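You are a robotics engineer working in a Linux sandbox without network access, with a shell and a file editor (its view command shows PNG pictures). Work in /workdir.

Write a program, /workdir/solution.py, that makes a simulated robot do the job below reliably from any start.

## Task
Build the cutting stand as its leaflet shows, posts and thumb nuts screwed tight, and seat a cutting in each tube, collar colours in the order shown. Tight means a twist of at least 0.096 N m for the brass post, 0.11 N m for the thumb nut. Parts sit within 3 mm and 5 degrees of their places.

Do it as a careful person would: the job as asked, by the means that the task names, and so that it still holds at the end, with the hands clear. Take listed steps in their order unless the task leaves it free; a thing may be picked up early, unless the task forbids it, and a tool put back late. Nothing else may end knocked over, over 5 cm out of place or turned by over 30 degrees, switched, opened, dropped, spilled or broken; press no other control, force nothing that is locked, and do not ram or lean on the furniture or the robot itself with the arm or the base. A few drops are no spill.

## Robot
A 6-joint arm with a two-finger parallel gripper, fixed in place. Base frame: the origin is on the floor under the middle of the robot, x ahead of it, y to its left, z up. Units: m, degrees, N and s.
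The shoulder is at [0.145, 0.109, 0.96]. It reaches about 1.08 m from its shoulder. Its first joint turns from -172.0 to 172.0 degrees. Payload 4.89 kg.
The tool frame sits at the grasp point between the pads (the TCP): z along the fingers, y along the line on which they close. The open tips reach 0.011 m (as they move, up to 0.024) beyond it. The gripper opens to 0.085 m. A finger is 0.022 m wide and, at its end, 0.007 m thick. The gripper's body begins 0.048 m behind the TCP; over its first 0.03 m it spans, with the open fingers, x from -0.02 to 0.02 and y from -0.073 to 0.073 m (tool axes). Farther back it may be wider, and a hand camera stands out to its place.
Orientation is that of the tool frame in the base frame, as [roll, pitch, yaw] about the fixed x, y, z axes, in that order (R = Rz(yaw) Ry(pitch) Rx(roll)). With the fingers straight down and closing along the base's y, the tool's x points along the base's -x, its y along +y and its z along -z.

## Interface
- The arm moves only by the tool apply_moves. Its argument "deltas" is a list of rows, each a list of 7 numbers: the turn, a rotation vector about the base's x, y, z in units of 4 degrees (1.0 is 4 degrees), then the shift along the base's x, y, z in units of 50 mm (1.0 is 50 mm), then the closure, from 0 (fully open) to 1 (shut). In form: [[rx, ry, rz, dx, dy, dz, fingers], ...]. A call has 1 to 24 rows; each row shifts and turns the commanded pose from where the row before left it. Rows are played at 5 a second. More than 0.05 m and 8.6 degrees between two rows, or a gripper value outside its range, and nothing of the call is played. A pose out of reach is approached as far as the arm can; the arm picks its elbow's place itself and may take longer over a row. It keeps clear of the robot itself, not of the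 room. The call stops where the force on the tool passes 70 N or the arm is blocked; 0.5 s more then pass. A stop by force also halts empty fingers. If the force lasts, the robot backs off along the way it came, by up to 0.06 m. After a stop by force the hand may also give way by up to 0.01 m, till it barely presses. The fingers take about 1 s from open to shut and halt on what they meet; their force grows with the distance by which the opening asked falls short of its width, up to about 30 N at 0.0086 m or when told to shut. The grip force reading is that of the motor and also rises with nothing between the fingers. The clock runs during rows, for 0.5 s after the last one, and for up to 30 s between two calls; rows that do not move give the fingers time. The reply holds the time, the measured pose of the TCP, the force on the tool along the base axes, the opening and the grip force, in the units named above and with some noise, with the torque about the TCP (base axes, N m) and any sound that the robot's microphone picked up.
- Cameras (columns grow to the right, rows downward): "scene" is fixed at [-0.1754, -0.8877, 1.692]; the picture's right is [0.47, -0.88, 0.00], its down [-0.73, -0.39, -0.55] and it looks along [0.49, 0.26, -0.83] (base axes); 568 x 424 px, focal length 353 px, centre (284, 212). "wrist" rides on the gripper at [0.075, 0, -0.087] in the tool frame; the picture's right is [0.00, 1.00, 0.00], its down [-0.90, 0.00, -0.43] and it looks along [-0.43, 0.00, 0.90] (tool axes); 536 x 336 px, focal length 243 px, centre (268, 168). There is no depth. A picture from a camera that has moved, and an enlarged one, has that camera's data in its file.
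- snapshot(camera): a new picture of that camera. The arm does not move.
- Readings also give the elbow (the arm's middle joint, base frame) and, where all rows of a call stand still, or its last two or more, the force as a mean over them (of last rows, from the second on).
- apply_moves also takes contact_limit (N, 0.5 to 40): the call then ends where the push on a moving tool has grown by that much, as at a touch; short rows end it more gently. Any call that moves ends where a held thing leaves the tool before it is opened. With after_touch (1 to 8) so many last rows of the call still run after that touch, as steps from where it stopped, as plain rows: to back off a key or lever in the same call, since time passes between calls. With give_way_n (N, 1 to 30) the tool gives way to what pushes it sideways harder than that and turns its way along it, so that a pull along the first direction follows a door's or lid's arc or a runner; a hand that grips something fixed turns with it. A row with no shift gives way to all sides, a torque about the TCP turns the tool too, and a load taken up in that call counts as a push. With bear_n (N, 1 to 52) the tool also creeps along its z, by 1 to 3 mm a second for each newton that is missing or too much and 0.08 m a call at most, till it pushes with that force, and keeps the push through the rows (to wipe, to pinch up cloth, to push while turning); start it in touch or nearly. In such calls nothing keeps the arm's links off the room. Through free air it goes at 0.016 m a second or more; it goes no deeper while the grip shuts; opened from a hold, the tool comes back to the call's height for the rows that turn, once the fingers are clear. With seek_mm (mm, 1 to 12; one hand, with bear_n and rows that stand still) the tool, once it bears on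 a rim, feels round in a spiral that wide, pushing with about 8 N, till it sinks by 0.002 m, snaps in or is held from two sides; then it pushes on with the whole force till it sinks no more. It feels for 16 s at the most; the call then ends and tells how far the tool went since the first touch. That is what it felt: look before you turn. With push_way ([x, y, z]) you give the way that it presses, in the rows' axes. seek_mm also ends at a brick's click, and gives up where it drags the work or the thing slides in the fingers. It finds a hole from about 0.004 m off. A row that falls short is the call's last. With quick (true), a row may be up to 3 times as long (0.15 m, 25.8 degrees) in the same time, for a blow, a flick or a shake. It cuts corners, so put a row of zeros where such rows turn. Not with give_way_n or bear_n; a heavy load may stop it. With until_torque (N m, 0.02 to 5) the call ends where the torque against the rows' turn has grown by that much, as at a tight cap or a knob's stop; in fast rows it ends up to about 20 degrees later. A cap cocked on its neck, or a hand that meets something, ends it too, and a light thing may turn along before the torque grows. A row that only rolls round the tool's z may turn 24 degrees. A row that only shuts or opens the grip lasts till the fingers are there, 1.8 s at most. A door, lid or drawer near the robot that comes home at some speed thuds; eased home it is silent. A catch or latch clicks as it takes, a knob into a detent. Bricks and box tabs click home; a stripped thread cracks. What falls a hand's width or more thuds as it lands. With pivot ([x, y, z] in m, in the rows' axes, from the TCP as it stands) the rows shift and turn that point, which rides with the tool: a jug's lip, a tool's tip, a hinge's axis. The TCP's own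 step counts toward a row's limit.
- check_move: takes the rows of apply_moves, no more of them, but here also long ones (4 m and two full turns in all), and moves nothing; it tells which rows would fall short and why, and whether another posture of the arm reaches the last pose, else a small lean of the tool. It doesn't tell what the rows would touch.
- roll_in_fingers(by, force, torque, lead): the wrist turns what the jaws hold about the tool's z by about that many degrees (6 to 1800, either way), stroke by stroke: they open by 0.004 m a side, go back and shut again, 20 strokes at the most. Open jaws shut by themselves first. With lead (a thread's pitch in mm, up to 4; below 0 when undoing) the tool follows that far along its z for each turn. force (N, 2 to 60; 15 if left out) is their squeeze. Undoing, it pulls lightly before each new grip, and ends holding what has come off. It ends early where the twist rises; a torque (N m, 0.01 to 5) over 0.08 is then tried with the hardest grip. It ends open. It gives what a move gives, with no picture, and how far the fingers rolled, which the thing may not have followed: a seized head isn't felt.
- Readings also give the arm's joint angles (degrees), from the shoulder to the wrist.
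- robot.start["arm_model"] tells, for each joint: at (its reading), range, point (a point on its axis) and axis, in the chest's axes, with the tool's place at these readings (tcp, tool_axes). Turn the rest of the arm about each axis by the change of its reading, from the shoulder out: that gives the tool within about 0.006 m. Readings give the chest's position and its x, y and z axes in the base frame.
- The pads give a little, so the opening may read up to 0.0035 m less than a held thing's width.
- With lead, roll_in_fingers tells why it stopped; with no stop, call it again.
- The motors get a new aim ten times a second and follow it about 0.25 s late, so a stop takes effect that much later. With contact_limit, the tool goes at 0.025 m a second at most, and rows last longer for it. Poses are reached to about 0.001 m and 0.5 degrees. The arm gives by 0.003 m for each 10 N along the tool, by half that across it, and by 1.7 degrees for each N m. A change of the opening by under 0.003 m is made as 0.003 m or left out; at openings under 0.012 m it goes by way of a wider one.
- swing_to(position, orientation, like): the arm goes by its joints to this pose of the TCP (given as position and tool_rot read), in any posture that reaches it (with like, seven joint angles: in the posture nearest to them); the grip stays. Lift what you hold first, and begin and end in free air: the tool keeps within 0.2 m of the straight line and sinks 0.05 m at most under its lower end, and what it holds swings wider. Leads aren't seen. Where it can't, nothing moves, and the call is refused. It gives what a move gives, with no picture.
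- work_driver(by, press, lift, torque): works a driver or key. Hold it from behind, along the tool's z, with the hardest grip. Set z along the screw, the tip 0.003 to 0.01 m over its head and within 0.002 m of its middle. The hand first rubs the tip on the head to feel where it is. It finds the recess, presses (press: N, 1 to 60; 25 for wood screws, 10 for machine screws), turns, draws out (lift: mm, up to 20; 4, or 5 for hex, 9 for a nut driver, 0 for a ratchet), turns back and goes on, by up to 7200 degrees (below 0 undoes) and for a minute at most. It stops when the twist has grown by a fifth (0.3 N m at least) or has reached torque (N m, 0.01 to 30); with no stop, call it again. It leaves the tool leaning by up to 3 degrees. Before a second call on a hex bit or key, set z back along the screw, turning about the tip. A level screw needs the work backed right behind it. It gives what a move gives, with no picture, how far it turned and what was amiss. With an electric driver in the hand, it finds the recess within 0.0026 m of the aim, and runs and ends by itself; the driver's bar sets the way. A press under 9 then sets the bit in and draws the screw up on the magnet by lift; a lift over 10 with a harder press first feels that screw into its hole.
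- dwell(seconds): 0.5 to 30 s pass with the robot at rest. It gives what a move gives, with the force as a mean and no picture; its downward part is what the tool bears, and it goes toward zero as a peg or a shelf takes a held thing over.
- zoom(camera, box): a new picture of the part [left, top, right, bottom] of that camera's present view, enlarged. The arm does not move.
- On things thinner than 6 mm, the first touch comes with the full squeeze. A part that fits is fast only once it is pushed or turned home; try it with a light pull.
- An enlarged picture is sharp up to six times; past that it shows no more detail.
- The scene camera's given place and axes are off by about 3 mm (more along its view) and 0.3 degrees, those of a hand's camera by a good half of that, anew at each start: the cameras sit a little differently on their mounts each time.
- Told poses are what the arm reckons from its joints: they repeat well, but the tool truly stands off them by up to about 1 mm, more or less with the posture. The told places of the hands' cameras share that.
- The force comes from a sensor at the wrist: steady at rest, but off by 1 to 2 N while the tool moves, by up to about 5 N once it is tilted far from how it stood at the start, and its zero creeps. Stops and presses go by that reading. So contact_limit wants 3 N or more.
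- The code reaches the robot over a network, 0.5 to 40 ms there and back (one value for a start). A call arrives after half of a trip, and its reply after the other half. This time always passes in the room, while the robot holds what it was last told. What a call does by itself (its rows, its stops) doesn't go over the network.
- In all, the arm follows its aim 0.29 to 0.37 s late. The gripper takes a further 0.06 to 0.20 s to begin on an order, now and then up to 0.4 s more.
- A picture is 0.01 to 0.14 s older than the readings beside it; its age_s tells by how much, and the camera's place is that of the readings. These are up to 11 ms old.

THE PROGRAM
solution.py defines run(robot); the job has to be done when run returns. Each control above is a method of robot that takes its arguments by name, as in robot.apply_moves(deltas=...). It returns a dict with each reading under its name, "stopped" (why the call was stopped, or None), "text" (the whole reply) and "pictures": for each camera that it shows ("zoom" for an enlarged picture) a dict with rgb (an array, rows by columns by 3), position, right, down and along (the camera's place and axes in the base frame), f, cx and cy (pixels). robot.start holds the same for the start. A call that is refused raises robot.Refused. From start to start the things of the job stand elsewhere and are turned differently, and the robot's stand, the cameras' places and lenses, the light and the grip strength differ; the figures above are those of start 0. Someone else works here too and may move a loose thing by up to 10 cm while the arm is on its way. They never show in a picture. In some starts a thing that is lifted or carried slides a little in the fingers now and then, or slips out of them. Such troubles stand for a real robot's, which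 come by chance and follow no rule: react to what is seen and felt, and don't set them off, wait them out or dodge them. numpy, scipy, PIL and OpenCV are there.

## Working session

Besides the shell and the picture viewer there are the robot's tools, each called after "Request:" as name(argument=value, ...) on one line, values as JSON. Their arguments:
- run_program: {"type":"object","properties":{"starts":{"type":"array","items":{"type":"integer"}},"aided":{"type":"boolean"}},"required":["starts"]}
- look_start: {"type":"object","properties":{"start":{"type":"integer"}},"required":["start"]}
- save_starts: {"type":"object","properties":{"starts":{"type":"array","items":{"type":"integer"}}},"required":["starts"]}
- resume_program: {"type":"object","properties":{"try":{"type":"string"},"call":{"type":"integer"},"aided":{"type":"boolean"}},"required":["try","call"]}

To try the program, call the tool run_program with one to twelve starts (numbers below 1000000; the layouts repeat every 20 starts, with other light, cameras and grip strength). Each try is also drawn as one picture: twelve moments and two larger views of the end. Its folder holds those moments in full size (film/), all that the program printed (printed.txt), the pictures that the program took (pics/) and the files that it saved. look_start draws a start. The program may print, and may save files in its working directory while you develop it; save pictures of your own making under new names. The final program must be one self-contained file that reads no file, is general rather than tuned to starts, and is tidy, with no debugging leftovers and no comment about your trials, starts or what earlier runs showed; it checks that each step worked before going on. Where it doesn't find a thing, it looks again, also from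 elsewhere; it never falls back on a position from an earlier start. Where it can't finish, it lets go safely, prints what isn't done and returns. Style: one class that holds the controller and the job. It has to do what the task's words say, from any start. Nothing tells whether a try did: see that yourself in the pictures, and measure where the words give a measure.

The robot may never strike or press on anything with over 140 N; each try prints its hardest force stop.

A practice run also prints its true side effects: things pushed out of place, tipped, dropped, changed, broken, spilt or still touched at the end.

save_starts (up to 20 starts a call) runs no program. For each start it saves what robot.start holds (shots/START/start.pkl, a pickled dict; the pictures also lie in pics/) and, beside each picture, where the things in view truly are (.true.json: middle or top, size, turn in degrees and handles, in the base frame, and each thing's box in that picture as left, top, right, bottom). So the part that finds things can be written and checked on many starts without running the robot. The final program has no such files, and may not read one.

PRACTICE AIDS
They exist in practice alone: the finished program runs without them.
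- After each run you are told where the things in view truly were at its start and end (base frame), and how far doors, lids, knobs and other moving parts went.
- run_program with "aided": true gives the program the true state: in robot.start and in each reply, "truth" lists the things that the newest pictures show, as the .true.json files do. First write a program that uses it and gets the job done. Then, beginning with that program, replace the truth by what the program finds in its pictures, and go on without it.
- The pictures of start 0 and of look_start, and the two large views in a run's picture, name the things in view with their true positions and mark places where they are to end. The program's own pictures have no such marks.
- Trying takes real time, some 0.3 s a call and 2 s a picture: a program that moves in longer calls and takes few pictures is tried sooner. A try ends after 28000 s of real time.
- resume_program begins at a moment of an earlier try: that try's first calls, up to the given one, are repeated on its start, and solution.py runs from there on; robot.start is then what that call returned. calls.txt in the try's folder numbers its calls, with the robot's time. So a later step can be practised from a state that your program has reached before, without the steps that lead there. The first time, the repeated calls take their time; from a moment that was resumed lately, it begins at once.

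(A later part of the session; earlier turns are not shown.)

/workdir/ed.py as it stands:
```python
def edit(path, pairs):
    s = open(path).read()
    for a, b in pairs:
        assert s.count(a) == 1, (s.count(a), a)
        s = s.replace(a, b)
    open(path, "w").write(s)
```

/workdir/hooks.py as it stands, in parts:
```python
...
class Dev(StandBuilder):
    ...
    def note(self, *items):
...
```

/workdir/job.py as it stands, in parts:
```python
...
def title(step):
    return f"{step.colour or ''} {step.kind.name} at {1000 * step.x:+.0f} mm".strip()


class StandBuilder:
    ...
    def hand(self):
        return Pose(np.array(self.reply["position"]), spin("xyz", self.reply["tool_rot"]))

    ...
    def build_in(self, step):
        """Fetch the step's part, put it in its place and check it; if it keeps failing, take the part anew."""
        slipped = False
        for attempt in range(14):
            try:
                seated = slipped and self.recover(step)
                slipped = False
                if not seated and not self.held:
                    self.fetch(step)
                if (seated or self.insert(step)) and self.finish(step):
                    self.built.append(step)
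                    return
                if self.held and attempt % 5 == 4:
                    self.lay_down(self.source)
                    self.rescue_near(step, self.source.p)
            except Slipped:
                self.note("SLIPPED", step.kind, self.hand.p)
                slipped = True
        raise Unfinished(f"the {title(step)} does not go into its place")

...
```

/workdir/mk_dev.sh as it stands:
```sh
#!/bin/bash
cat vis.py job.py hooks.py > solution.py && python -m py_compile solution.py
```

Request:
run_program(starts=[200,201,202,203,204,205,206,207,208,209,210,211], aided=false)

```text
start 200: the program ran to its end; ended at 1233 s after 451 calls; force stops 0; side effects: none; picture: runs/039_start200/film.png
truly, at the start (base frame, m): stand base middle [0.382, -0.711, 0.767], turned -134.0 degrees; tube rail middle [0.074, -0.941, 0.788], turned -45.0 degrees; glass tube middle [0.44, -0.412, 0.826], turned -135.0 degrees; pothos cutting middle [0.65, -0.464, 0.844], turned -45.0 degrees; glass tube middle [0.484, -0.455, 0.826], turned -135.0 degrees; inch plant cutting middle [0.518, -0.333, 0.843], turned -45.0 degrees; glass tube middle [0.528, -0.499, 0.826], turned -135.0 degrees; mint cutting middle [0.694, -0.508, 0.839], turned -45.0 degrees; glass tube middle [0.572, -0.543, 0.826], turned -135.0 degrees; coleus cutting middle [0.562, -0.377, 0.842], turned -45.0 degrees; glass tube middle [0.616, -0.586, 0.826], turned -135.0 degrees; pilea cutting middle [0.608, -0.419, 0.84], turned -45.0 degrees; brass post middle [0.141, -0.817, 0.819], turned -135.0 degrees; brass post middle [0.205, -0.881, 0.819], turned -135.0 degrees; thumb nut middle [0.069, -0.826, 0.782], turned -135.0 degrees; thumb nut middle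 [0.133, -0.889, 0.782], turned -135.0 degrees
truly, at the end (base frame, m): stand base middle [0.381, -0.711, 0.767], turned -134.0 degrees; tube rail middle [0.382, -0.71, 0.848], turned -135.0 degrees; glass tube middle [0.452, -0.639, 0.816], turned 138.0 degrees; pothos cutting middle [0.452, -0.64, 0.864], turned -134.0 degrees; glass tube middle [0.417, -0.675, 0.816], turned 138.0 degrees; inch plant cutting middle [0.417, -0.676, 0.863], turned -135.0 degrees; glass tube middle [0.382, -0.711, 0.816], turned 137.0 degrees; mint cutting middle [0.383, -0.711, 0.859], turned -134.0 degrees; glass tube middle [0.347, -0.746, 0.816], turned 137.0 degrees; coleus cutting middle [0.348, -0.747, 0.862], turned -135.0 degrees; glass tube middle [0.311, -0.782, 0.817], turned 138.0 degrees; pilea cutting middle [0.314, -0.784, 0.86], turned -134.0 degrees; brass post middle [0.48, -0.61, 0.818], turned -94.0 degrees; brass post middle [0.282, -0.811, 0.818], turned -98.0 degrees; thumb nut middle [0.48, -0.61, 0.862], turned -127.0 degrees; thumb nut middle [0.282, -0.811, 0.862], turned -101.0 degrees
The stand is built and the five cuttings are seated.

start 201: the program ran to its end; ended at 1179 s after 427 calls; force stops 0; side effects: none; picture: runs/039_start201/film.png
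truly, at the start (base frame, m): stand base middle [0.32, -0.685, 0.767], turned -64.0 degrees; tube rail middle [0.088, -0.873, 0.788], turned -45.0 degrees; glass tube middle [0.425, -0.343, 0.826], turned -134.0 degrees; pothos cutting middle [0.636, -0.391, 0.844], turned -44.0 degrees; glass tube middle [0.47, -0.386, 0.826], turned -134.0 degrees; inch plant cutting middle [0.502, -0.262, 0.843], turned -44.0 degrees; glass tube middle [0.514, -0.429, 0.826], turned -134.0 degrees; mint cutting middle [0.681, -0.434, 0.839], turned -44.0 degrees; glass tube middle [0.559, -0.471, 0.826], turned -134.0 degrees; coleus cutting middle [0.546, -0.305, 0.842], turned -44.0 degrees; glass tube middle [0.604, -0.514, 0.826], turned -134.0 degrees; pilea cutting middle [0.593, -0.347, 0.84], turned -44.0 degrees; brass post middle [0.156, -0.75, 0.819], turned -135.0 degrees; brass post middle [0.219, -0.813, 0.819], turned -135.0 degrees; thumb nut middle [0.083, -0.758, 0.782], turned -135.0 degrees; thumb nut middle [0.147, -0.822, 0.782], turned -135.0 degrees
truly, at the end (base frame, m): stand base middle [0.321, -0.685, 0.767], turned -64.0 degrees; tube rail middle [0.321, -0.684, 0.848], turned -64.0 degrees; glass tube middle [0.277, -0.595, 0.816], turned -154.0 degrees; pothos cutting middle [0.276, -0.595, 0.864], turned 117.0 degrees; glass tube middle [0.298, -0.639, 0.816], turned -154.0 degrees; inch plant cutting middle [0.297, -0.64, 0.863], turned 115.0 degrees; glass tube middle [0.32, -0.684, 0.817], turned -154.0 degrees; mint cutting middle [0.32, -0.685, 0.859], turned 116.0 degrees; glass tube middle [0.342, -0.73, 0.816], turned -155.0 degrees; coleus cutting middle [0.342, -0.731, 0.862], turned 116.0 degrees; glass tube middle [0.364,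 -0.774, 0.816], turned -155.0 degrees; pilea cutting middle [0.362, -0.776, 0.86], turned 116.0 degrees; brass post middle [0.26, -0.558, 0.818], turned -26.0 degrees; brass post middle [0.382, -0.812, 0.818], turned -31.0 degrees; thumb nut middle [0.26, -0.558, 0.862], turned -17.0 degrees; thumb nut middle [0.382, -0.812, 0.862], turned -30.0 degrees
The stand is built and the five cuttings are seated.

start 202: the program ran to its end; ended at 1155 s after 419 calls; force stops 0; side effects: none; picture: runs/039_start202/film.png
truly, at the start (base frame, m): stand base middle [0.374, -0.739, 0.767], turned -123.0 degrees; tube rail middle [0.053, -0.909, 0.788], turned -45.0 degrees; glass tube middle [0.373, -0.39, 0.826], turned -132.0 degrees; pothos cutting middle [0.586, -0.432, 0.844], turned -42.0 degrees; glass tube middle [0.419, -0.431, 0.826], turned -132.0 degrees; inch plant cutting middle [0.447, -0.307, 0.843], turned -42.0 degrees; glass tube middle [0.465, -0.473, 0.826], turned -132.0 degrees; mint cutting middle [0.632, -0.473, 0.839], turned -42.0 degrees; glass tube middle [0.512, -0.514, 0.826], turned -132.0 degrees; coleus cutting middle [0.493, -0.349, 0.842], turned -42.0 degrees; glass tube middle [0.558, -0.556, 0.826], turned -132.0 degrees; pilea cutting middle [0.541, -0.389, 0.84], turned -42.0 degrees; brass post middle [0.12, -0.785, 0.819], turned -135.0 degrees; brass post middle [0.184, -0.849, 0.819], turned -135.0 degrees; thumb nut middle [0.048, -0.793, 0.782], turned -135.0 degrees; thumb nut middle [0.112, -0.857, 0.782], turned -135.0 degrees
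truly, at the end (base frame, m): stand base middle [0.373, -0.739, 0.767], turned -123.0 degrees; tube rail middle [0.374, -0.739, 0.848], turned -123.0 degrees; glass tube middle [0.428, -0.656, 0.816], turned 156.0 degrees; pothos cutting middle [0.428, -0.656, 0.864], turned -138.0 degrees; glass tube middle [0.401, -0.698, 0.816], turned 155.0 degrees; inch plant cutting middle [0.402, -0.698, 0.863], turned -123.0 degrees; glass tube middle [0.373, -0.739, 0.816], turned 155.0 degrees; mint cutting middle [0.374, -0.74, 0.859], turned -123.0 degrees; glass tube middle [0.347, -0.781, 0.816], turned 154.0 degrees; coleus cutting middle [0.347, -0.782, 0.862], turned -118.0 degrees; glass tube middle [0.319, -0.823, 0.816], turned 153.0 degrees; pilea cutting middle [0.322, -0.825, 0.86], turned -123.0 degrees; brass post middle [0.449, -0.62, 0.818], turned -82.0 degrees; brass post middle [0.296, -0.857, 0.818], turned -86.0 degrees; thumb nut middle [0.449, -0.62, 0.862], turned -89.0 degrees; thumb nut middle [0.296, -0.857, 0.862], turned -99.0 degrees
The stand is built and the five cuttings are seated.

start 203: the program ran to its end; ended at 1111 s after 419 calls; force stops 0; side effects: none; picture: runs/039_start203/film.png
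truly, at the start (base frame, m): stand base middle [0.332, -0.605, 0.767], turned 102.0 degrees; tube rail middle [0.018, -0.873, 0.788], turned -45.0 degrees; glass tube middle [0.356, -0.335, 0.826], turned -132.0 degrees; pothos cutting middle [0.569, -0.377, 0.844], turned -42.0 degrees; glass tube middle [0.403, -0.376, 0.826], turned -132.0 degrees; inch plant cutting middle [0.431, -0.252, 0.843], turned -42.0 degrees; glass tube middle [0.449, -0.418, 0.826], turned -132.0 degrees; mint cutting middle [0.615, -0.418, 0.839], turned -42.0 degrees; glass tube middle [0.495, -0.459, 0.826], turned -132.0 degrees; coleus cutting middle [0.477, -0.294, 0.842], turned -42.0 degrees; glass tube middle [0.541, -0.501, 0.826], turned -132.0 degrees; pilea cutting middle [0.524, -0.334, 0.84], turned -42.0 degrees; brass post middle [0.085, -0.75, 0.819], turned -135.0 degrees; brass post middle [0.148, -0.813, 0.819], turned -135.0 degrees; thumb nut middle [0.013, -0.758, 0.782], turned -135.0 degrees; thumb nut middle [0.076, -0.822, 0.782], turned -135.0 degrees
truly, at the end (base frame, m): stand base middle [0.332, -0.605, 0.767], turned 102.0 degrees; tube rail middle [0.332, -0.606, 0.848], turned -78.0 degrees; glass tube middle [0.353, -0.704, 0.816], turned -160.0 degrees; pothos cutting middle [0.354, -0.704, 0.864], turned -77.0 degrees; glass tube middle [0.343, -0.655, 0.817], turned -161.0 degrees; inch plant cutting middle [0.344, -0.654, 0.863], turned -78.0 degrees; glass tube middle [0.332, -0.606, 0.816], turned -162.0 degrees; mint cutting middle [0.333, -0.606, 0.859], turned -78.0 degrees; glass tube middle [0.322, -0.557, 0.816], turned -163.0 degrees; coleus cutting middle [0.323, -0.557, 0.862], turned -78.0 degrees; glass tube middle [0.311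, -0.508, 0.816], turned -164.0 degrees; pilea cutting middle [0.314, -0.507, 0.86], turned -78.0 degrees; brass post middle [0.363, -0.743, 0.818], turned -34.0 degrees; brass post middle [0.302, -0.467, 0.818], turned -39.0 degrees; thumb nut middle [0.363, -0.743, 0.862], turned -42.0 degrees; thumb nut middle [0.302, -0.467, 0.862], turned -31.0 degrees
The stand is built and the five cuttings are seated.

start 204: the program ran to its end; ended at 1207 s after 442 calls; force stops 0; side effects: none; picture: runs/039_start204/film.png
truly, at the start (base frame, m): stand base middle [0.418, -0.693, 0.767], turned -136.0 degrees; tube rail middle [0.124, -0.909, 0.788], turned -45.0 degrees; glass tube middle [0.468, -0.389, 0.826], turned -134.0 degrees; pothos cutting middle [0.679, -0.439, 0.844], turned -44.0 degrees; glass tube middle [0.513, -0.432, 0.826], turned -134.0 degrees; inch plant cutting middle [0.546, -0.309, 0.843], turned -44.0 degrees; glass tube middle [0.557, -0.475, 0.826], turned -134.0 degrees; mint cutting middle [0.723, -0.482, 0.839], turned -44.0 degrees; glass tube middle [0.602, -0.519, 0.826], turned -134.0 degrees; coleus cutting middle [0.59, -0.353, 0.842], turned -44.0 degrees; glass tube middle [0.646, -0.562, 0.826], turned -134.0 degrees; pilea cutting middle [0.636, -0.394, 0.84], turned -44.0 degrees; brass post middle [0.191, -0.785, 0.819], turned -135.0 degrees; brass post middle [0.255, -0.849, 0.819], turned -135.0 degrees; thumb nut middle [0.119, -0.793, 0.782], turned -135.0 degrees; thumb nut middle [0.182, -0.857, 0.782], turned -135.0 degrees
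truly, at the end (base frame, m): stand base middle [0.418, -0.692, 0.767], turned -136.0 degrees; tube rail middle [0.418, -0.692, 0.848], turned -137.0 degrees; glass tube middle [0.491, -0.624, 0.816], turned 132.0 degrees; pothos cutting middle [0.491, -0.625, 0.864], turned -136.0 degrees; glass tube middle [0.455, -0.659, 0.816], turned 127.0 degrees; inch plant cutting middle [0.455, -0.659, 0.863], turned -136.0 degrees; glass tube middle [0.418, -0.694, 0.816], turned 125.0 degrees; mint cutting middle [0.418, -0.694, 0.859], turned -136.0 degrees; glass tube middle [0.381, -0.728, 0.816], turned 133.0 degrees; coleus cutting middle [0.383, -0.728, 0.862], turned -136.0 degrees; glass tube middle [0.345, -0.762, 0.816], turned 132.0 degrees; pilea cutting middle [0.348, -0.764, 0.86], turned -136.0 degrees; brass post middle [0.52, -0.595, 0.818], turned -101.0 degrees; brass post middle [0.316, -0.789, 0.818], turned -104.0 degrees; thumb nut middle [0.52, -0.595, 0.862], turned -121.0 degrees; thumb nut middle [0.316, -0.789, 0.862], turned -101.0 degrees
The stand is built and the five cuttings are seated.

start 205: the program ran to its end; ended at 1309 s after 461 calls; force stops 0; side effects: none; picture: runs/039_start205/film.png
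truly, at the start (base frame, m): stand base middle [0.258, -0.676, 0.767], turned -1.0 degrees; tube rail middle [-0.018, -0.909, 0.788], turned -45.0 degrees; glass tube middle [0.309, -0.373, 0.826], turned -132.0 degrees; pothos cutting middle [0.522, -0.415, 0.844], turned -42.0 degrees; glass tube middle [0.355, -0.415, 0.826], turned -132.0 degrees; inch plant cutting middle [0.384, -0.29, 0.843], turned -42.0 degrees; glass tube middle [0.401, -0.456, 0.826], turned -132.0 degrees; mint cutting middle [0.568, -0.457, 0.839], turned -42.0 degrees; glass tube middle [0.447, -0.498, 0.826], turned -132.0 degrees; coleus cutting middle [0.43, -0.332, 0.842], turned -42.0 degrees; glass tube middle [0.494, -0.539, 0.826], turned -132.0 degrees; pilea cutting middle [0.477, -0.372, 0.84], turned -42.0 degrees; brass post middle [0.049, -0.785, 0.819], turned -135.0 degrees; brass post middle [0.113, -0.849, 0.819], turned -135.0 degrees; thumb nut middle [-0.023, -0.793, 0.782], turned -135.0 degrees; thumb nut middle [0.041, -0.857, 0.782], turned -135.0 degrees
truly, at the end (base frame, m): stand base middle [0.258, -0.675, 0.767], turned -1.0 degrees; tube rail middle [0.257, -0.674, 0.848], turned -1.0 degrees; glass tube middle [0.158, -0.674, 0.817], turned 102.0 degrees; pothos cutting middle [0.157, -0.674, 0.864], turned -180.0 degrees; glass tube middle [0.208, -0.673, 0.816], turned -79.0 degrees; inch plant cutting middle [0.208, -0.675, 0.863], turned 180.0 degrees; glass tube middle [0.258, -0.675, 0.816], turned -78.0 degrees; mint cutting middle [0.258, -0.676, 0.859], turned 179.0 degrees; glass tube middle [0.308, -0.675, 0.816], turned -80.0 degrees; coleus cutting middle [0.308, -0.676, 0.862], turned 179.0 degrees; glass tube middle [0.358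, -0.676, 0.816], turned -81.0 degrees; pilea cutting middle [0.358, -0.679, 0.86], turned 179.0 degrees; brass post middle [0.117, -0.673, 0.818], turned -44.0 degrees; brass post middle [0.399, -0.677, 0.818], turned -139.0 degrees; thumb nut middle [0.117, -0.673, 0.862], turned -44.0 degrees; thumb nut middle [0.399, -0.677, 0.862], turned -131.0 degrees
The stand is built and the five cuttings are seated.

start 206: the program ran to its end; ended at 1183 s after 429 calls; force stops 0; side effects: none; picture: runs/039_start206/film.png
truly, at the start (base frame, m): stand base middle [0.307, -0.727, 0.767], turned -145.0 degrees; tube rail middle [0.018, -0.944, 0.788], turned -45.0 degrees; glass tube middle [0.366, -0.408, 0.826], turned -134.0 degrees; pothos cutting middle [0.577, -0.459, 0.844], turned -44.0 degrees; glass tube middle [0.411, -0.452, 0.826], turned -134.0 degrees; inch plant cutting middle [0.444, -0.329, 0.843], turned -44.0 degrees; glass tube middle [0.455, -0.495, 0.826], turned -134.0 degrees; mint cutting middle [0.621, -0.502, 0.839], turned -44.0 degrees; glass tube middle [0.499, -0.538, 0.826], turned -134.0 degrees; coleus cutting middle [0.488, -0.372, 0.842], turned -44.0 degrees; glass tube middle [0.544, -0.581, 0.826], turned -134.0 degrees; pilea cutting middle [0.534, -0.414, 0.84], turned -44.0 degrees; brass post middle [0.085, -0.82, 0.819], turned -135.0 degrees; brass post middle [0.148, -0.884, 0.819], turned -135.0 degrees; thumb nut middle [0.013, -0.829, 0.782], turned -135.0 degrees; thumb nut middle [0.076, -0.892, 0.782], turned -135.0 degrees
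truly, at the end (base frame, m): stand base middle [0.306, -0.727, 0.767], turned -145.0 degrees; tube rail middle [0.307, -0.728, 0.848], turned -145.0 degrees; pothos cutting middle [0.389, -0.671, 0.864], turned -145.0 degrees; glass tube middle [0.347, -0.7, 0.816], turned 134.0 degrees; inch plant cutting middle [0.348, -0.701, 0.863], turned -145.0 degrees; glass tube middle [0.307, -0.728, 0.816], turned 132.0 degrees; mint cutting middle [0.307, -0.728, 0.859], turned -145.0 degrees; glass tube middle [0.265, -0.757, 0.816], turned 132.0 degrees; coleus cutting middle [0.266, -0.757, 0.862], turned -145.0 degrees; glass tube middle [0.224, -0.784, 0.816], turned 131.0 degrees; pilea cutting middle [0.226, -0.787, 0.86], turned -146.0 degrees; brass post middle [0.19, -0.808, 0.818], turned -111.0 degrees; thumb nut middle [0.19, -0.808, 0.862], turned -100.0 degrees; cutting stand leaflet middle [0.488, -0.898, 0.883], turned -135.0 degrees; rail tray middle [0.06, -0.902, 0.766], turned -135.0 degrees; cutting tray middle [0.497, -0.452, 0.799], turned -134.0 degrees
The stand is built and the five cuttings are seated.

start 207: the program ran to its end; ended at 1258 s after 445 calls; force stops 0; side effects: none; picture: runs/039_start207/film.png
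truly, at the start (base frame, m): stand base middle [0.451, -0.645, 0.767], turned -139.0 degrees; tube rail middle [0.159, -0.873, 0.788], turned -45.0 degrees; glass tube middle [0.491, -0.359, 0.826], turned -128.0 degrees; pothos cutting middle [0.705, -0.387, 0.844], turned -38.0 degrees; glass tube middle [0.54, -0.397, 0.826], turned -128.0 degrees; inch plant cutting middle [0.56, -0.272, 0.843], turned -38.0 degrees; glass tube middle [0.588, -0.436, 0.826], turned -128.0 degrees; mint cutting middle [0.754, -0.425, 0.839], turned -38.0 degrees; glass tube middle [0.637, -0.474, 0.826], turned -128.0 degrees; coleus cutting middle [0.608, -0.31, 0.842], turned -38.0 degrees; glass tube middle [0.686, -0.512, 0.826], turned -128.0 degrees; pilea cutting middle [0.658, -0.347, 0.84], turned -38.0 degrees; brass post middle [0.226, -0.75, 0.819], turned -135.0 degrees; brass post middle [0.29, -0.813, 0.819], turned -135.0 degrees; thumb nut middle [0.154, -0.758, 0.782], turned -135.0 degrees; thumb nut middle [0.218, -0.822, 0.782], turned -135.0 degrees
truly, at the end (base frame, m): stand base middle [0.45, -0.643, 0.767], turned -140.0 degrees; tube rail middle [0.449, -0.644, 0.848], turned -140.0 degrees; glass tube middle [0.526, -0.58, 0.816], turned 132.0 degrees; pothos cutting middle [0.527, -0.58, 0.864], turned -140.0 degrees; glass tube middle [0.488, -0.612, 0.816], turned 131.0 degrees; inch plant cutting middle [0.489, -0.613, 0.863], turned -140.0 degrees; glass tube middle [0.449, -0.644, 0.816], turned 132.0 degrees; mint cutting middle [0.45, -0.645, 0.859], turned -140.0 degrees; glass tube middle [0.412, -0.676, 0.816], turned 131.0 degrees; coleus cutting middle [0.413, -0.677, 0.862], turned -129.0 degrees; glass tube middle [0.373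, -0.708, 0.816], turned 136.0 degrees; pilea cutting middle [0.375, -0.71, 0.86], turned -140.0 degrees; brass post middle [0.557, -0.552, 0.818], turned -107.0 degrees; brass post middle [0.342, -0.735, 0.818], turned -110.0 degrees; thumb nut middle [0.557, -0.552, 0.862], turned -98.0 degrees; thumb nut middle [0.342, -0.735, 0.862], turned -100.0 degrees
The stand is built and the five cuttings are seated.

start 208: the program ran to its end; ended at 1277 s after 452 calls; force stops 0; side effects: none; picture: runs/039_start208/film.png
truly, at the start (base frame, m): stand base middle [0.352, -0.699, 0.767], turned -171.0 degrees; tube rail middle [0.053, -0.909, 0.788], turned -45.0 degrees; glass tube middle [0.395, -0.363, 0.826], turned -136.0 degrees; pothos cutting middle [0.603, -0.42, 0.844], turned -46.0 degrees; glass tube middle [0.438, -0.407, 0.826], turned -136.0 degrees; inch plant cutting middle [0.475, -0.286, 0.843], turned -46.0 degrees; glass tube middle [0.48, -0.452, 0.826], turned -136.0 degrees; mint cutting middle [0.646, -0.465, 0.839], turned -46.0 degrees; glass tube middle [0.523, -0.497, 0.826], turned -136.0 degrees; coleus cutting middle [0.518, -0.331, 0.842], turned -46.0 degrees; glass tube middle [0.566, -0.542, 0.826], turned -136.0 degrees; pilea cutting middle [0.562, -0.374, 0.84], turned -46.0 degrees; brass post middle [0.12, -0.785, 0.819], turned -135.0 degrees; brass post middle [0.184, -0.849, 0.819], turned -135.0 degrees; thumb nut middle [0.048, -0.793, 0.782], turned -135.0 degrees; thumb nut middle [0.112, -0.857, 0.782], turned -135.0 degrees
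truly, at the end (base frame, m): stand base middle [0.352, -0.698, 0.767], turned -171.0 degrees; tube rail middle [0.353, -0.698, 0.848], turned 9.0 degrees; glass tube middle [0.451, -0.681, 0.816], turned -80.0 degrees; pothos cutting middle [0.452, -0.681, 0.864], turned -171.0 degrees; glass tube middle [0.402, -0.69, 0.816], turned -80.0 degrees; inch plant cutting middle [0.402, -0.691, 0.863], turned -171.0 degrees; glass tube middle [0.352, -0.697, 0.816], turned -80.0 degrees; mint cutting middle [0.353, -0.698, 0.859], turned -171.0 degrees; glass tube middle [0.303, -0.706, 0.816], turned 100.0 degrees; coleus cutting middle [0.303, -0.706, 0.862], turned -172.0 degrees; glass tube middle [0.253, -0.713, 0.816], turned 100.0 degrees; pilea cutting middle [0.254, -0.717, 0.86], turned -171.0 degrees; brass post middle [0.213, -0.721, 0.818], turned -133.0 degrees; thumb nut middle [0.213, -0.721, 0.862], turned -123.0 degrees; thumb nut middle [0.491, -0.675, 0.862], turned -139.0 degrees; cutting stand leaflet middle [0.523, -0.862, 0.883], turned -135.0 degrees
The stand is built and the five cuttings are seated.

start 209: the program ran to its end; ended at 1205 s after 433 calls; force stops 0; side effects: none; picture: runs/039_start209/film.png
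truly, at the start (base frame, m): stand base middle [0.434, -0.651, 0.767], turned -136.0 degrees; tube rail middle [0.159, -0.873, 0.788], turned -45.0 degrees; glass tube middle [0.512, -0.341, 0.826], turned -136.0 degrees; pothos cutting middle [0.721, -0.397, 0.844], turned -46.0 degrees; glass tube middle [0.555, -0.385, 0.826], turned -136.0 degrees; inch plant cutting middle [0.592, -0.263, 0.843], turned -46.0 degrees; glass tube middle [0.599, -0.43, 0.826], turned -136.0 degrees; mint cutting middle [0.765, -0.441, 0.839], turned -46.0 degrees; glass tube middle [0.642, -0.474, 0.826], turned -136.0 degrees; coleus cutting middle [0.635, -0.308, 0.842], turned -46.0 degrees; glass tube middle [0.685, -0.519, 0.826], turned -136.0 degrees; pilea cutting middle [0.68, -0.351, 0.84], turned -46.0 degrees; brass post middle [0.226, -0.75, 0.819], turned -135.0 degrees; brass post middle [0.29, -0.813, 0.819], turned -135.0 degrees; thumb nut middle [0.154, -0.758, 0.782], turned -135.0 degrees; thumb nut middle [0.218, -0.822, 0.782], turned -135.0 degrees
truly, at the end (base frame, m): stand base middle [0.434, -0.652, 0.767], turned -136.0 degrees; tube rail middle [0.434, -0.651, 0.848], turned -136.0 degrees; glass tube middle [0.505, -0.582, 0.816], turned 125.0 degrees; pothos cutting middle [0.506, -0.583, 0.864], turned -143.0 degrees; glass tube middle [0.469, -0.617, 0.816], turned 127.0 degrees; inch plant cutting middle [0.471, -0.618, 0.863], turned -136.0 degrees; glass tube middle [0.433, -0.651, 0.816], turned 127.0 degrees; mint cutting middle [0.434, -0.652, 0.859], turned -136.0 degrees; glass tube middle [0.398, -0.686, 0.816], turned 127.0 degrees; coleus cutting middle [0.399, -0.687, 0.862], turned -136.0 degrees; glass tube middle [0.362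, -0.722, 0.816], turned 125.0 degrees; pilea cutting middle [0.365, -0.724, 0.86], turned -138.0 degrees; brass post middle [0.535, -0.553, 0.818], turned -103.0 degrees; brass post middle [0.333, -0.75, 0.818], turned -107.0 degrees; thumb nut middle [0.535, -0.553, 0.862], turned -101.0 degrees; thumb nut middle [0.333, -0.75, 0.862], turned -103.0 degrees
The stand is built and the five cuttings are seated.

start 210: the program ran to its end; ended at 1168 s after 463 calls; force stops 0; side effects: none; picture: runs/039_start210/film.png
truly, at the start (base frame, m): stand base middle [0.338, -0.614, 0.767], turned -118.0 degrees; tube rail middle [0.043, -0.83, 0.788], turned -45.0 degrees; glass tube middle [0.389, -0.296, 0.826], turned -135.0 degrees; pothos cutting middle [0.599, -0.351, 0.844], turned -45.0 degrees; glass tube middle [0.433, -0.34, 0.826], turned -135.0 degrees; inch plant cutting middle [0.469, -0.218, 0.843], turned -45.0 degrees; glass tube middle [0.476, -0.384, 0.826], turned -135.0 degrees; mint cutting middle [0.642, -0.395, 0.839], turned -45.0 degrees; glass tube middle [0.52, -0.428, 0.826], turned -135.0 degrees; coleus cutting middle [0.512, -0.262, 0.842], turned -45.0 degrees; glass tube middle [0.563, -0.472, 0.826], turned -135.0 degrees; pilea cutting middle [0.557, -0.305, 0.84], turned -45.0 degrees; brass post middle [0.11, -0.706, 0.819], turned -135.0 degrees; brass post middle [0.174, -0.77, 0.819], turned -135.0 degrees; thumb nut middle [0.038, -0.715, 0.782], turned -135.0 degrees; thumb nut middle [0.102, -0.778, 0.782], turned -135.0 degrees
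truly, at the end (base frame, m): stand base middle [0.337, -0.614, 0.767], turned -118.0 degrees; tube rail middle [0.337, -0.612, 0.848], turned -118.0 degrees; glass tube middle [0.385, -0.525, 0.816], turned 148.0 degrees; pothos cutting middle [0.386, -0.525, 0.864], turned -106.0 degrees; glass tube middle [0.361, -0.569, 0.816], turned 149.0 degrees; inch plant cutting middle [0.362, -0.57, 0.863], turned -118.0 degrees; glass tube middle [0.337, -0.613, 0.816], turned 149.0 degrees; mint cutting middle [0.338, -0.614, 0.859], turned -118.0 degrees; glass tube middle [0.314, -0.657, 0.816], turned 140.0 degrees; coleus cutting middle [0.315, -0.658, 0.862], turned -118.0 degrees; glass tube middle [0.29, -0.701, 0.816], turned 150.0 degrees; pilea cutting middle [0.292, -0.703, 0.86], turned -118.0 degrees; brass post middle [0.404, -0.489, 0.818], turned -77.0 degrees; brass post middle [0.271, -0.738, 0.818], turned -81.0 degrees; thumb nut middle [0.404, -0.489, 0.862], turned -73.0 degrees; thumb nut middle [0.271, -0.738, 0.862], turned -85.0 degrees
The stand is built and the five cuttings are seated.

start 211: the program ran to its end; ended at 1348 s after 479 calls; force stops 0; side effects: none; picture: runs/039_start211/film.png
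truly, at the start (base frame, m): stand base middle [0.451, -0.58, 0.767], turned -135.0 degrees; tube rail middle [0.159, -0.803, 0.788], turned -45.0 degrees; glass tube middle [0.503, -0.284, 0.826], turned -135.0 degrees; pothos cutting middle [0.713, -0.337, 0.844], turned -45.0 degrees; glass tube middle [0.547, -0.327, 0.826], turned -135.0 degrees; inch plant cutting middle [0.581, -0.205, 0.843], turned -45.0 degrees; glass tube middle [0.59, -0.371, 0.826], turned -135.0 degrees; mint cutting middle [0.756, -0.381, 0.839], turned -45.0 degrees; glass tube middle [0.634, -0.415, 0.826], turned -135.0 degrees; coleus cutting middle [0.625, -0.249, 0.842], turned -45.0 degrees; glass tube middle [0.678, -0.459, 0.826], turned -135.0 degrees; pilea cutting middle [0.67, -0.291, 0.84], turned -45.0 degrees; brass post middle [0.226, -0.679, 0.819], turned -135.0 degrees; brass post middle [0.29, -0.742, 0.819], turned -135.0 degrees; thumb nut middle [0.154, -0.687, 0.782], turned -135.0 degrees; thumb nut middle [0.218, -0.751, 0.782], turned -135.0 degrees
truly, at the end (base frame, m): stand base middle [0.451, -0.58, 0.767], turned -135.0 degrees; tube rail middle [0.451, -0.579, 0.848], turned -135.0 degrees; glass tube middle [0.522, -0.509, 0.816], turned 123.0 degrees; pothos cutting middle [0.522, -0.51, 0.864], turned -129.0 degrees; glass tube middle [0.486, -0.545, 0.816], turned 124.0 degrees; inch plant cutting middle [0.487, -0.546, 0.863], turned -135.0 degrees; glass tube middle [0.451, -0.58, 0.816], turned 126.0 degrees; mint cutting middle [0.452, -0.581, 0.859], turned -135.0 degrees; glass tube middle [0.416, -0.616, 0.816], turned 125.0 degrees; coleus cutting middle [0.417, -0.616, 0.862], turned -127.0 degrees; glass tube middle [0.381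, -0.651, 0.816], turned 127.0 degrees; pilea cutting middle [0.382, -0.653, 0.86], turned -135.0 degrees; brass post middle [0.55, -0.48, 0.818], turned -104.0 degrees; brass post middle [0.351, -0.68, 0.818], turned -157.0 degrees; thumb nut middle [0.55, -0.48, 0.862], turned -98.0 degrees; thumb nut middle [0.351, -0.68, 0.862], turned -99.0 degrees
The stand is built and the five cuttings are seated.
```

```bash
cd /workdir && cp solution.py final_039.py; ls runs/039_start206 runs/039_start206/film; cat runs/039_start206/printed.txt; head -5 runs/039_start206/calls.txt; tail -3 runs/039_start206/calls.txt; ls runs/039_start206/pics | tail -3
```

```text
runs/039_start206:
calls.txt
film
film.png
pics
printed.txt
solution.py

runs/039_start206/film:
00_0s.png
01_29s.png
02_57s.png
03_104s.png
04_128s.png
05_249s.png
06_389s.png
07_520s.png
08_654s.png
09_829s.png
10_1022s.png
11_1183s.png
The stand is built and the five cuttings are seated.
1 1.5 s apply_moves
2 4.2 s apply_moves
3 4.2 s zoom
4 6.5 s apply_moves
5 6.6 s zoom
427 1180.9 s zoom
428 1182.1 s apply_moves
429 1183.2 s apply_moves
460_zoom.png
462_zoom.json
462_zoom.png
```

View /workdir/runs/039_start206/film.png

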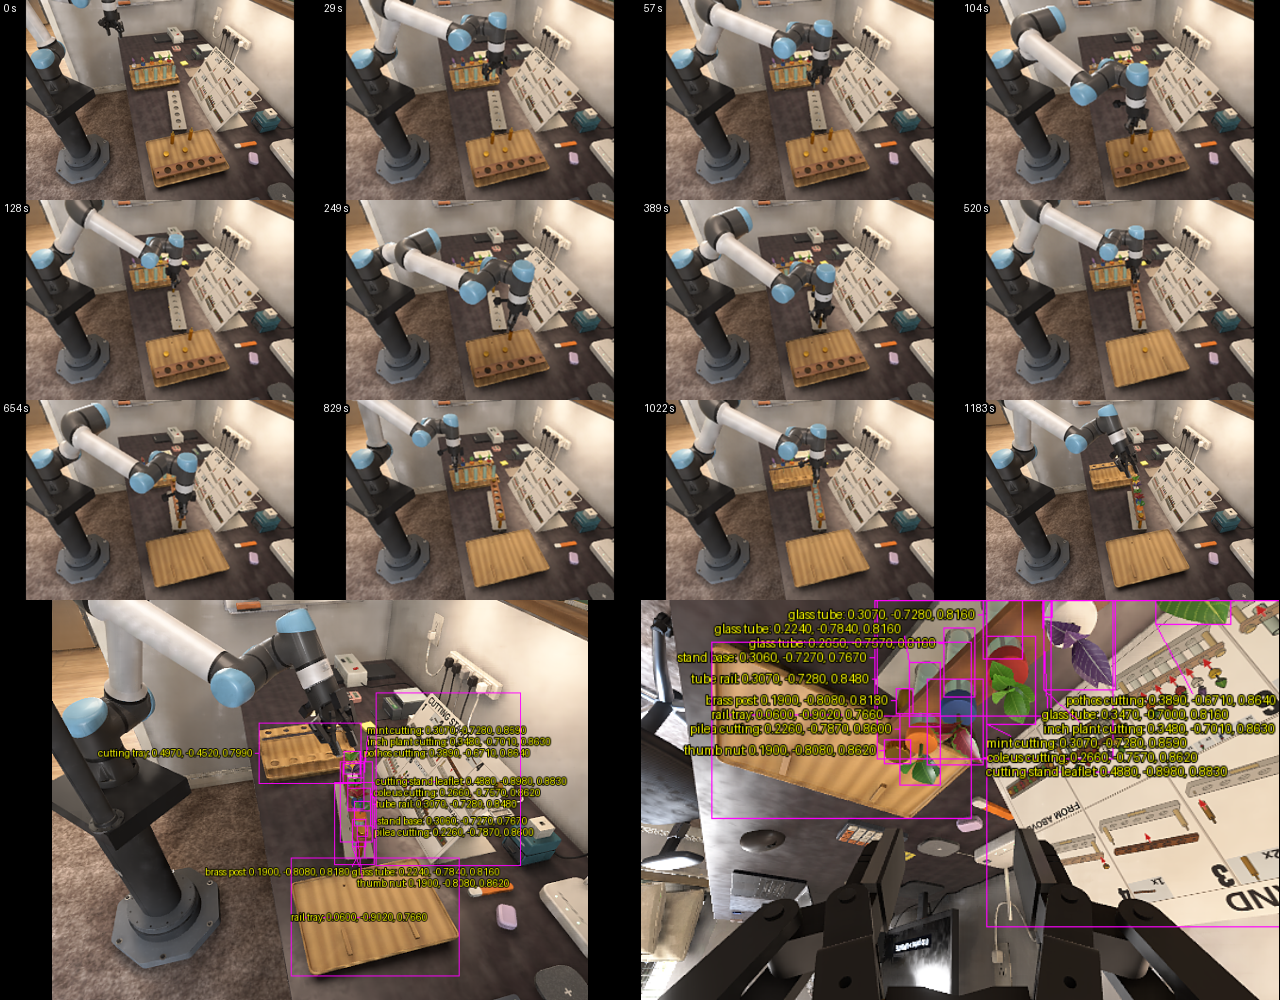

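```bash
cd /workdir && cat > m1.py <<'EOF'
import cv2, glob, numpy as np, sys
ims = []
for f in sorted(glob.glob(f'runs/{sys.argv[1]}_start*')):
    p = sorted(glob.glob(f + '/pics/*zoom.png'))[-1]; im = cv2.imread(p); im = cv2.resize(im, (536, 336))
    cv2.putText(im, f[-3:], (8, 26), 0, 0.9, (0, 255, 255), 2); ims.append(im)
cv2.imwrite('t.png', np.vstack([np.hstack(ims[k:k+3]) for k in range(0, len(ims), 3)]))
EOF
python m1.py 039
cat > m2.py <<'EOF'
import numpy as np
# base x, y, yaw | rail x, y, yaw | tubes | cuttings | posts | nuts   (mm, degrees)
D = {
200: ((381,-711,-134),(382,-710,-135),[(452,-639),(417,-675),(382,-711),(347,-746),(311,-782)],[(452,-640),(417,-676),(383,-711),(348,-747),(314,-784)],[(480,-610),(282,-811)]),
201: ((321,-685,-64),(321,-684,-64),[(277,-595),(298,-639),(320,-684),(342,-730),(364,-774)],[(276,-595),(297,-640),(320,-685),(342,-731),(362,-776)],[(260,-558),(382,-812)]),
202: ((373,-739,-123),(374,-739,-123),[(428,-656),(401,-698),(373,-739),(347,-781),(319,-823)],[(428,-656),(402,-698),(374,-740),(347,-782),(322,-825)],[(449,-620),(296,-857)]),
203: ((332,-605,102),(332,-606,-78),[(353,-704),(343,-655),(332,-606),(322,-557),(311,-508)],[(354,-704),(344,-654),(333,-606),(323,-557),(314,-507)],[(363,-743),(302,-467)]),
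204: ((418,-692,-136),(418,-692,-137),[(491,-624),(455,-659),(418,-694),(381,-728),(345,-762)],[(491,-625),(455,-659),(418,-694),(383,-728),(348,-764)],[(520,-595),(316,-789)]),
205: ((258,-675,-1),(257,-674,-1),[(158,-674),(208,-673),(258,-675),(308,-675),(358,-676)],[(157,-674),(208,-675),(258,-676),(308,-676),(358,-679)],[(117,-673),(399,-677)]),
206: ((306,-727,-145),(307,-728,-145),[None,(347,-700),(307,-728),(265,-757),(224,-784)],[(389,-671),(348,-701),(307,-728),(266,-757),(226,-787)],[None,(190,-808)]),
207: ((450,-643,-140),(449,-644,-140),[(526,-580),(488,-612),(449,-644),(412,-676),(373,-708)],[(527,-580),(489,-613),(450,-645),(413,-677),(375,-710)],[(557,-552),(342,-735)]),
208: ((352,-698,-171),(353,-698,9),[(451,-681),(402,-690),(352,-697),(303,-706),(253,-713)],[(452,-681),(402,-691),(353,-698),(303,-706),(254,-717)],[(491,-675),(213,-721)]),
209: ((434,-652,-136),(434,-651,-136),[(505,-582),(469,-617),(433,-651),(398,-686),(362,-722)],[(506,-583),(471,-618),(434,-652),(399,-687),(365,-724)],[(535,-553),(333,-750)]),
210: ((337,-614,-118),(337,-612,-118),[(385,-525),(361,-569),(337,-613),(314,-657),(290,-701)],[(386,-525),(362,-570),(338,-614),(315,-658),(292,-703)],[(404,-489),(271,-738)]),
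211: ((451,-580,-135),(451,-579,-135),[(522,-509),(486,-545),(451,-580),(416,-616),(381,-651)],[(522,-510),(487,-546),(452,-581),(417,-616),(382,-653)],[(550,-480),(351,-680)]),
}
for s,(b,r,T,C,P) in D.items():
    c = np.array(b[:2], float); u = np.array(P[1]) - (np.array(P[0]) if P[0] else c); u = u/np.linalg.norm(u); n = np.array([-u[1], u[0]])
    e = lambda p, x: np.linalg.norm(np.array(p) - c - x*u)
    W = (-100,-50,0,50,100)
    print(s, 'axis err %.1f' % ((np.degrees(np.arctan2(u[1],u[0]))-b[2]+180)%360-180), 'rail %.1f' % e(r[:2],0), 'posts %.1f' % max(e(p,x) for p,x in zip(P,(-141,141)) if p),
      'tubes %.1f' % max(e(p,x) for p,x in zip(T,W) if p), 'cuttings', [round(e(p,x),1) for p,x in zip(C,W)], 'pilea vs tube', np.round([(np.array(C[4])-T[4])@u,(np.array(C[4])-T[4])@n],1))
EOF
python m2.py
```

```text
200 axis err -0.6 rail 1.4 posts 0.6 tubes 1.3 cuttings [np.float64(0.9), np.float64(1.1), np.float64(2.0), np.float64(2.1), np.float64(3.6)] pilea vs tube [-0.7  3.5]
201 axis err -0.3 rail 1.0 posts 0.1 tubes 1.6 cuttings [np.float64(1.7), np.float64(2.4), np.float64(1.0), np.float64(1.1), np.float64(2.5)] pilea vs tube [ 0.9 -2.7]
202 axis err 0.2 rail 1.0 posts 0.7 tubes 1.3 cuttings [np.float64(1.3), np.float64(2.1), np.float64(1.4), np.float64(1.5), np.float64(3.8)] pilea vs tube [0.1 3.6]
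203 axis err 0.5 rail 1.0 posts 0.7 tubes 1.5 cuttings [np.float64(1.4), np.float64(1.2), np.float64(1.4), np.float64(2.0), np.float64(3.6)] pilea vs tube [ 0.3 -3.1]
204 axis err -0.4 rail 0.0 posts 0.2 tubes 2.0 cuttings [np.float64(2.0), np.float64(1.6), np.float64(2.0), np.float64(2.0), np.float64(4.0)] pilea vs tube [-0.8  3.5]
205 axis err 0.2 rail 1.4 posts 0.0 tubes 1.3 cuttings [np.float64(1.1), np.float64(0.7), np.float64(1.0), np.float64(0.3), np.float64(2.6)] pilea vs tube [ 0. -3.]
206 axis err -0.1 rail 1.4 posts 0.5 tubes 1.6 cuttings [np.float64(1.6), np.float64(2.8), np.float64(1.4), np.float64(1.7), np.float64(3.4)] pilea vs tube [0.1 3.6]
207 axis err 0.4 rail 1.4 posts 0.9 tubes 1.8 cuttings [np.float64(2.0), np.float64(2.6), np.float64(2.0), np.float64(1.9), np.float64(2.5)] pilea vs tube [-0.2  2.8]
208 axis err 0.4 rail 1.0 posts 0.1 tubes 1.4 cuttings [np.float64(1.5), np.float64(1.3), np.float64(1.0), np.float64(0.4), np.float64(2.8)] pilea vs tube [-0.3  4.1]
209 axis err 0.3 rail 1.0 posts 0.6 tubes 1.4 cuttings [np.float64(0.9), np.float64(1.5), np.float64(0.0), np.float64(0.8), np.float64(3.4)] pilea vs tube [-0.8  3.5]
210 axis err -0.1 rail 2.0 posts 0.8 tubes 1.2 cuttings [np.float64(2.0), np.float64(1.4), np.float64(1.0), np.float64(1.6), np.float64(2.3)] pilea vs tube [0.8 2.7]
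211 axis err 0.1 rail 1.0 posts 0.6 tubes 0.6 cuttings [np.float64(1.0), np.float64(1.6), np.float64(1.4), np.float64(1.4), np.float64(2.6)] pilea vs tube [0.7 2.1]
```

View /workdir/t.png

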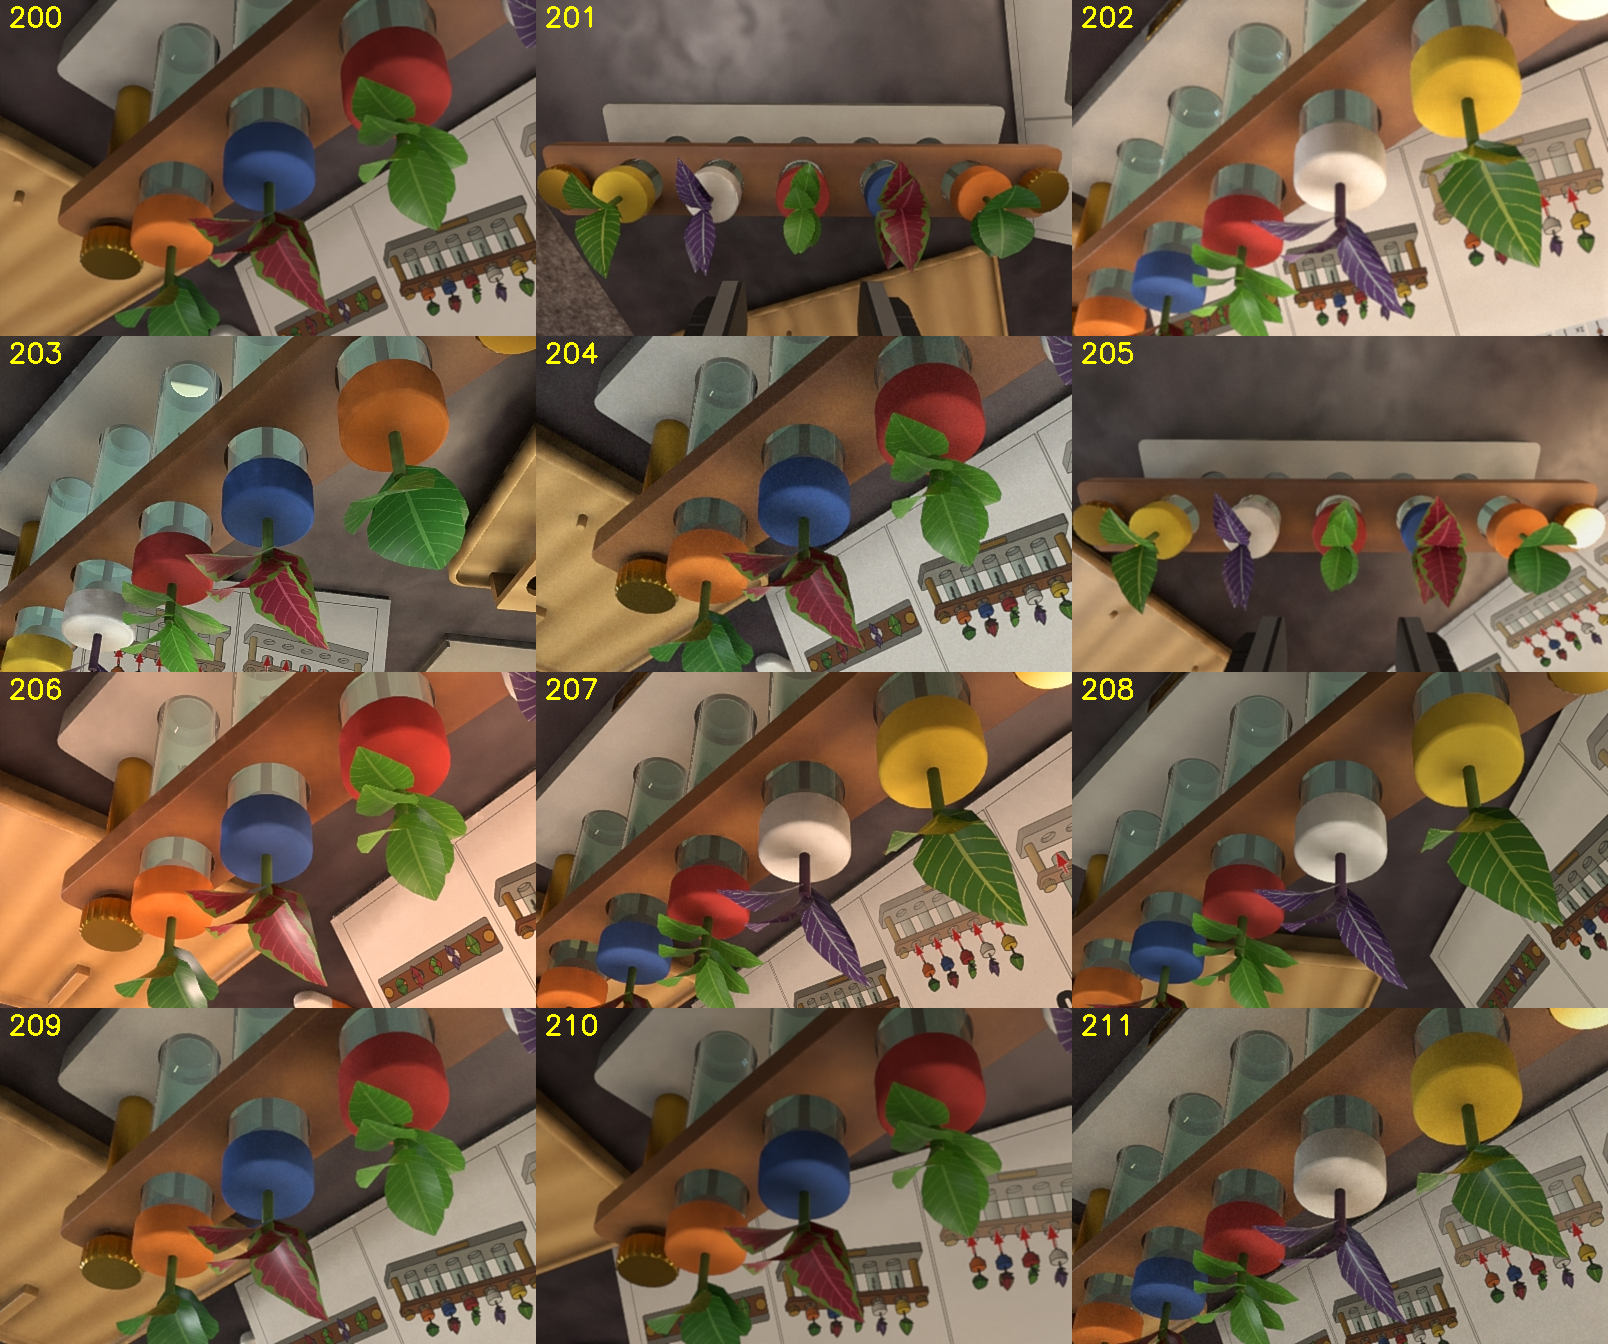

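```bash
cd /workdir && python - <<'EOF'
import numpy as np
# at the start, in the rack: coleus, pilea, pothos (evenly spaced holes)
S = {200:((562,-377),(608,-419),(650,-464)),201:((546,-305),(593,-347),(636,-391)),202:((493,-349),(541,-389),(586,-432)),204:((590,-353),(636,-394),(679,-439)),207:((608,-310),(658,-347),(705,-387)),208:((518,-331),(562,-374),(603,-420)),211:((625,-249),(670,-291),(713,-337))}
for s,(a,p,b) in S.items():
    a,p,b = map(np.array,(a,p,b)); u=(b-a)/np.linalg.norm(b-a); d=p-(a+b)/2; print(s, 'pilea middle off its rack hole: along %.1f across %.1f' % (d@u, d@[-u[1],u[0]]))
EOF
cat > e.py <<'EOF'
from ed import edit
edit('job.py', [
('''                self.note("SLIPPED", step.kind, self.hand.p)
''', '''                self.note("SLIPPED", step.kind, self.hand.p)
                print(f"The {title(step)} slipped; trying to recover it.")
''')])
EOF
python e.py; ./mk_dev.sh; cat ev.sh
```

```text
200 pilea middle off its rack hole: along 0.4 across 2.5
201 pilea middle off its rack hole: along 0.8 across 2.1
202 pilea middle off its rack hole: along 0.1 across 2.1
204 pilea middle off its rack hole: along -0.3 across 2.5
207 pilea middle off its rack hole: along 0.2 across 2.1
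208 pilea middle off its rack hole: along -0.0 across 2.1
211 pilea middle off its rack hole: along -0.7 across 2.1
#!/bin/bash
# odd events of a batch
for d in runs/$1_start*; do echo "== ${d#runs/}"; grep -E "SLIPPED|lost|missed|ADOPT|sighted|examined|measured|bed|final hold|slide|lowered .* [123] \[|!|Trace" $d/log.txt | sed -E 's/array\(//g; s/\]\)/]/g; s/np.float64//g; s/  +/ /g; s/^([0-9]+) [0-9]+\.[0-9] /\1 /' | cut -c1-${2:-150} | head -${3:-12}; done
```

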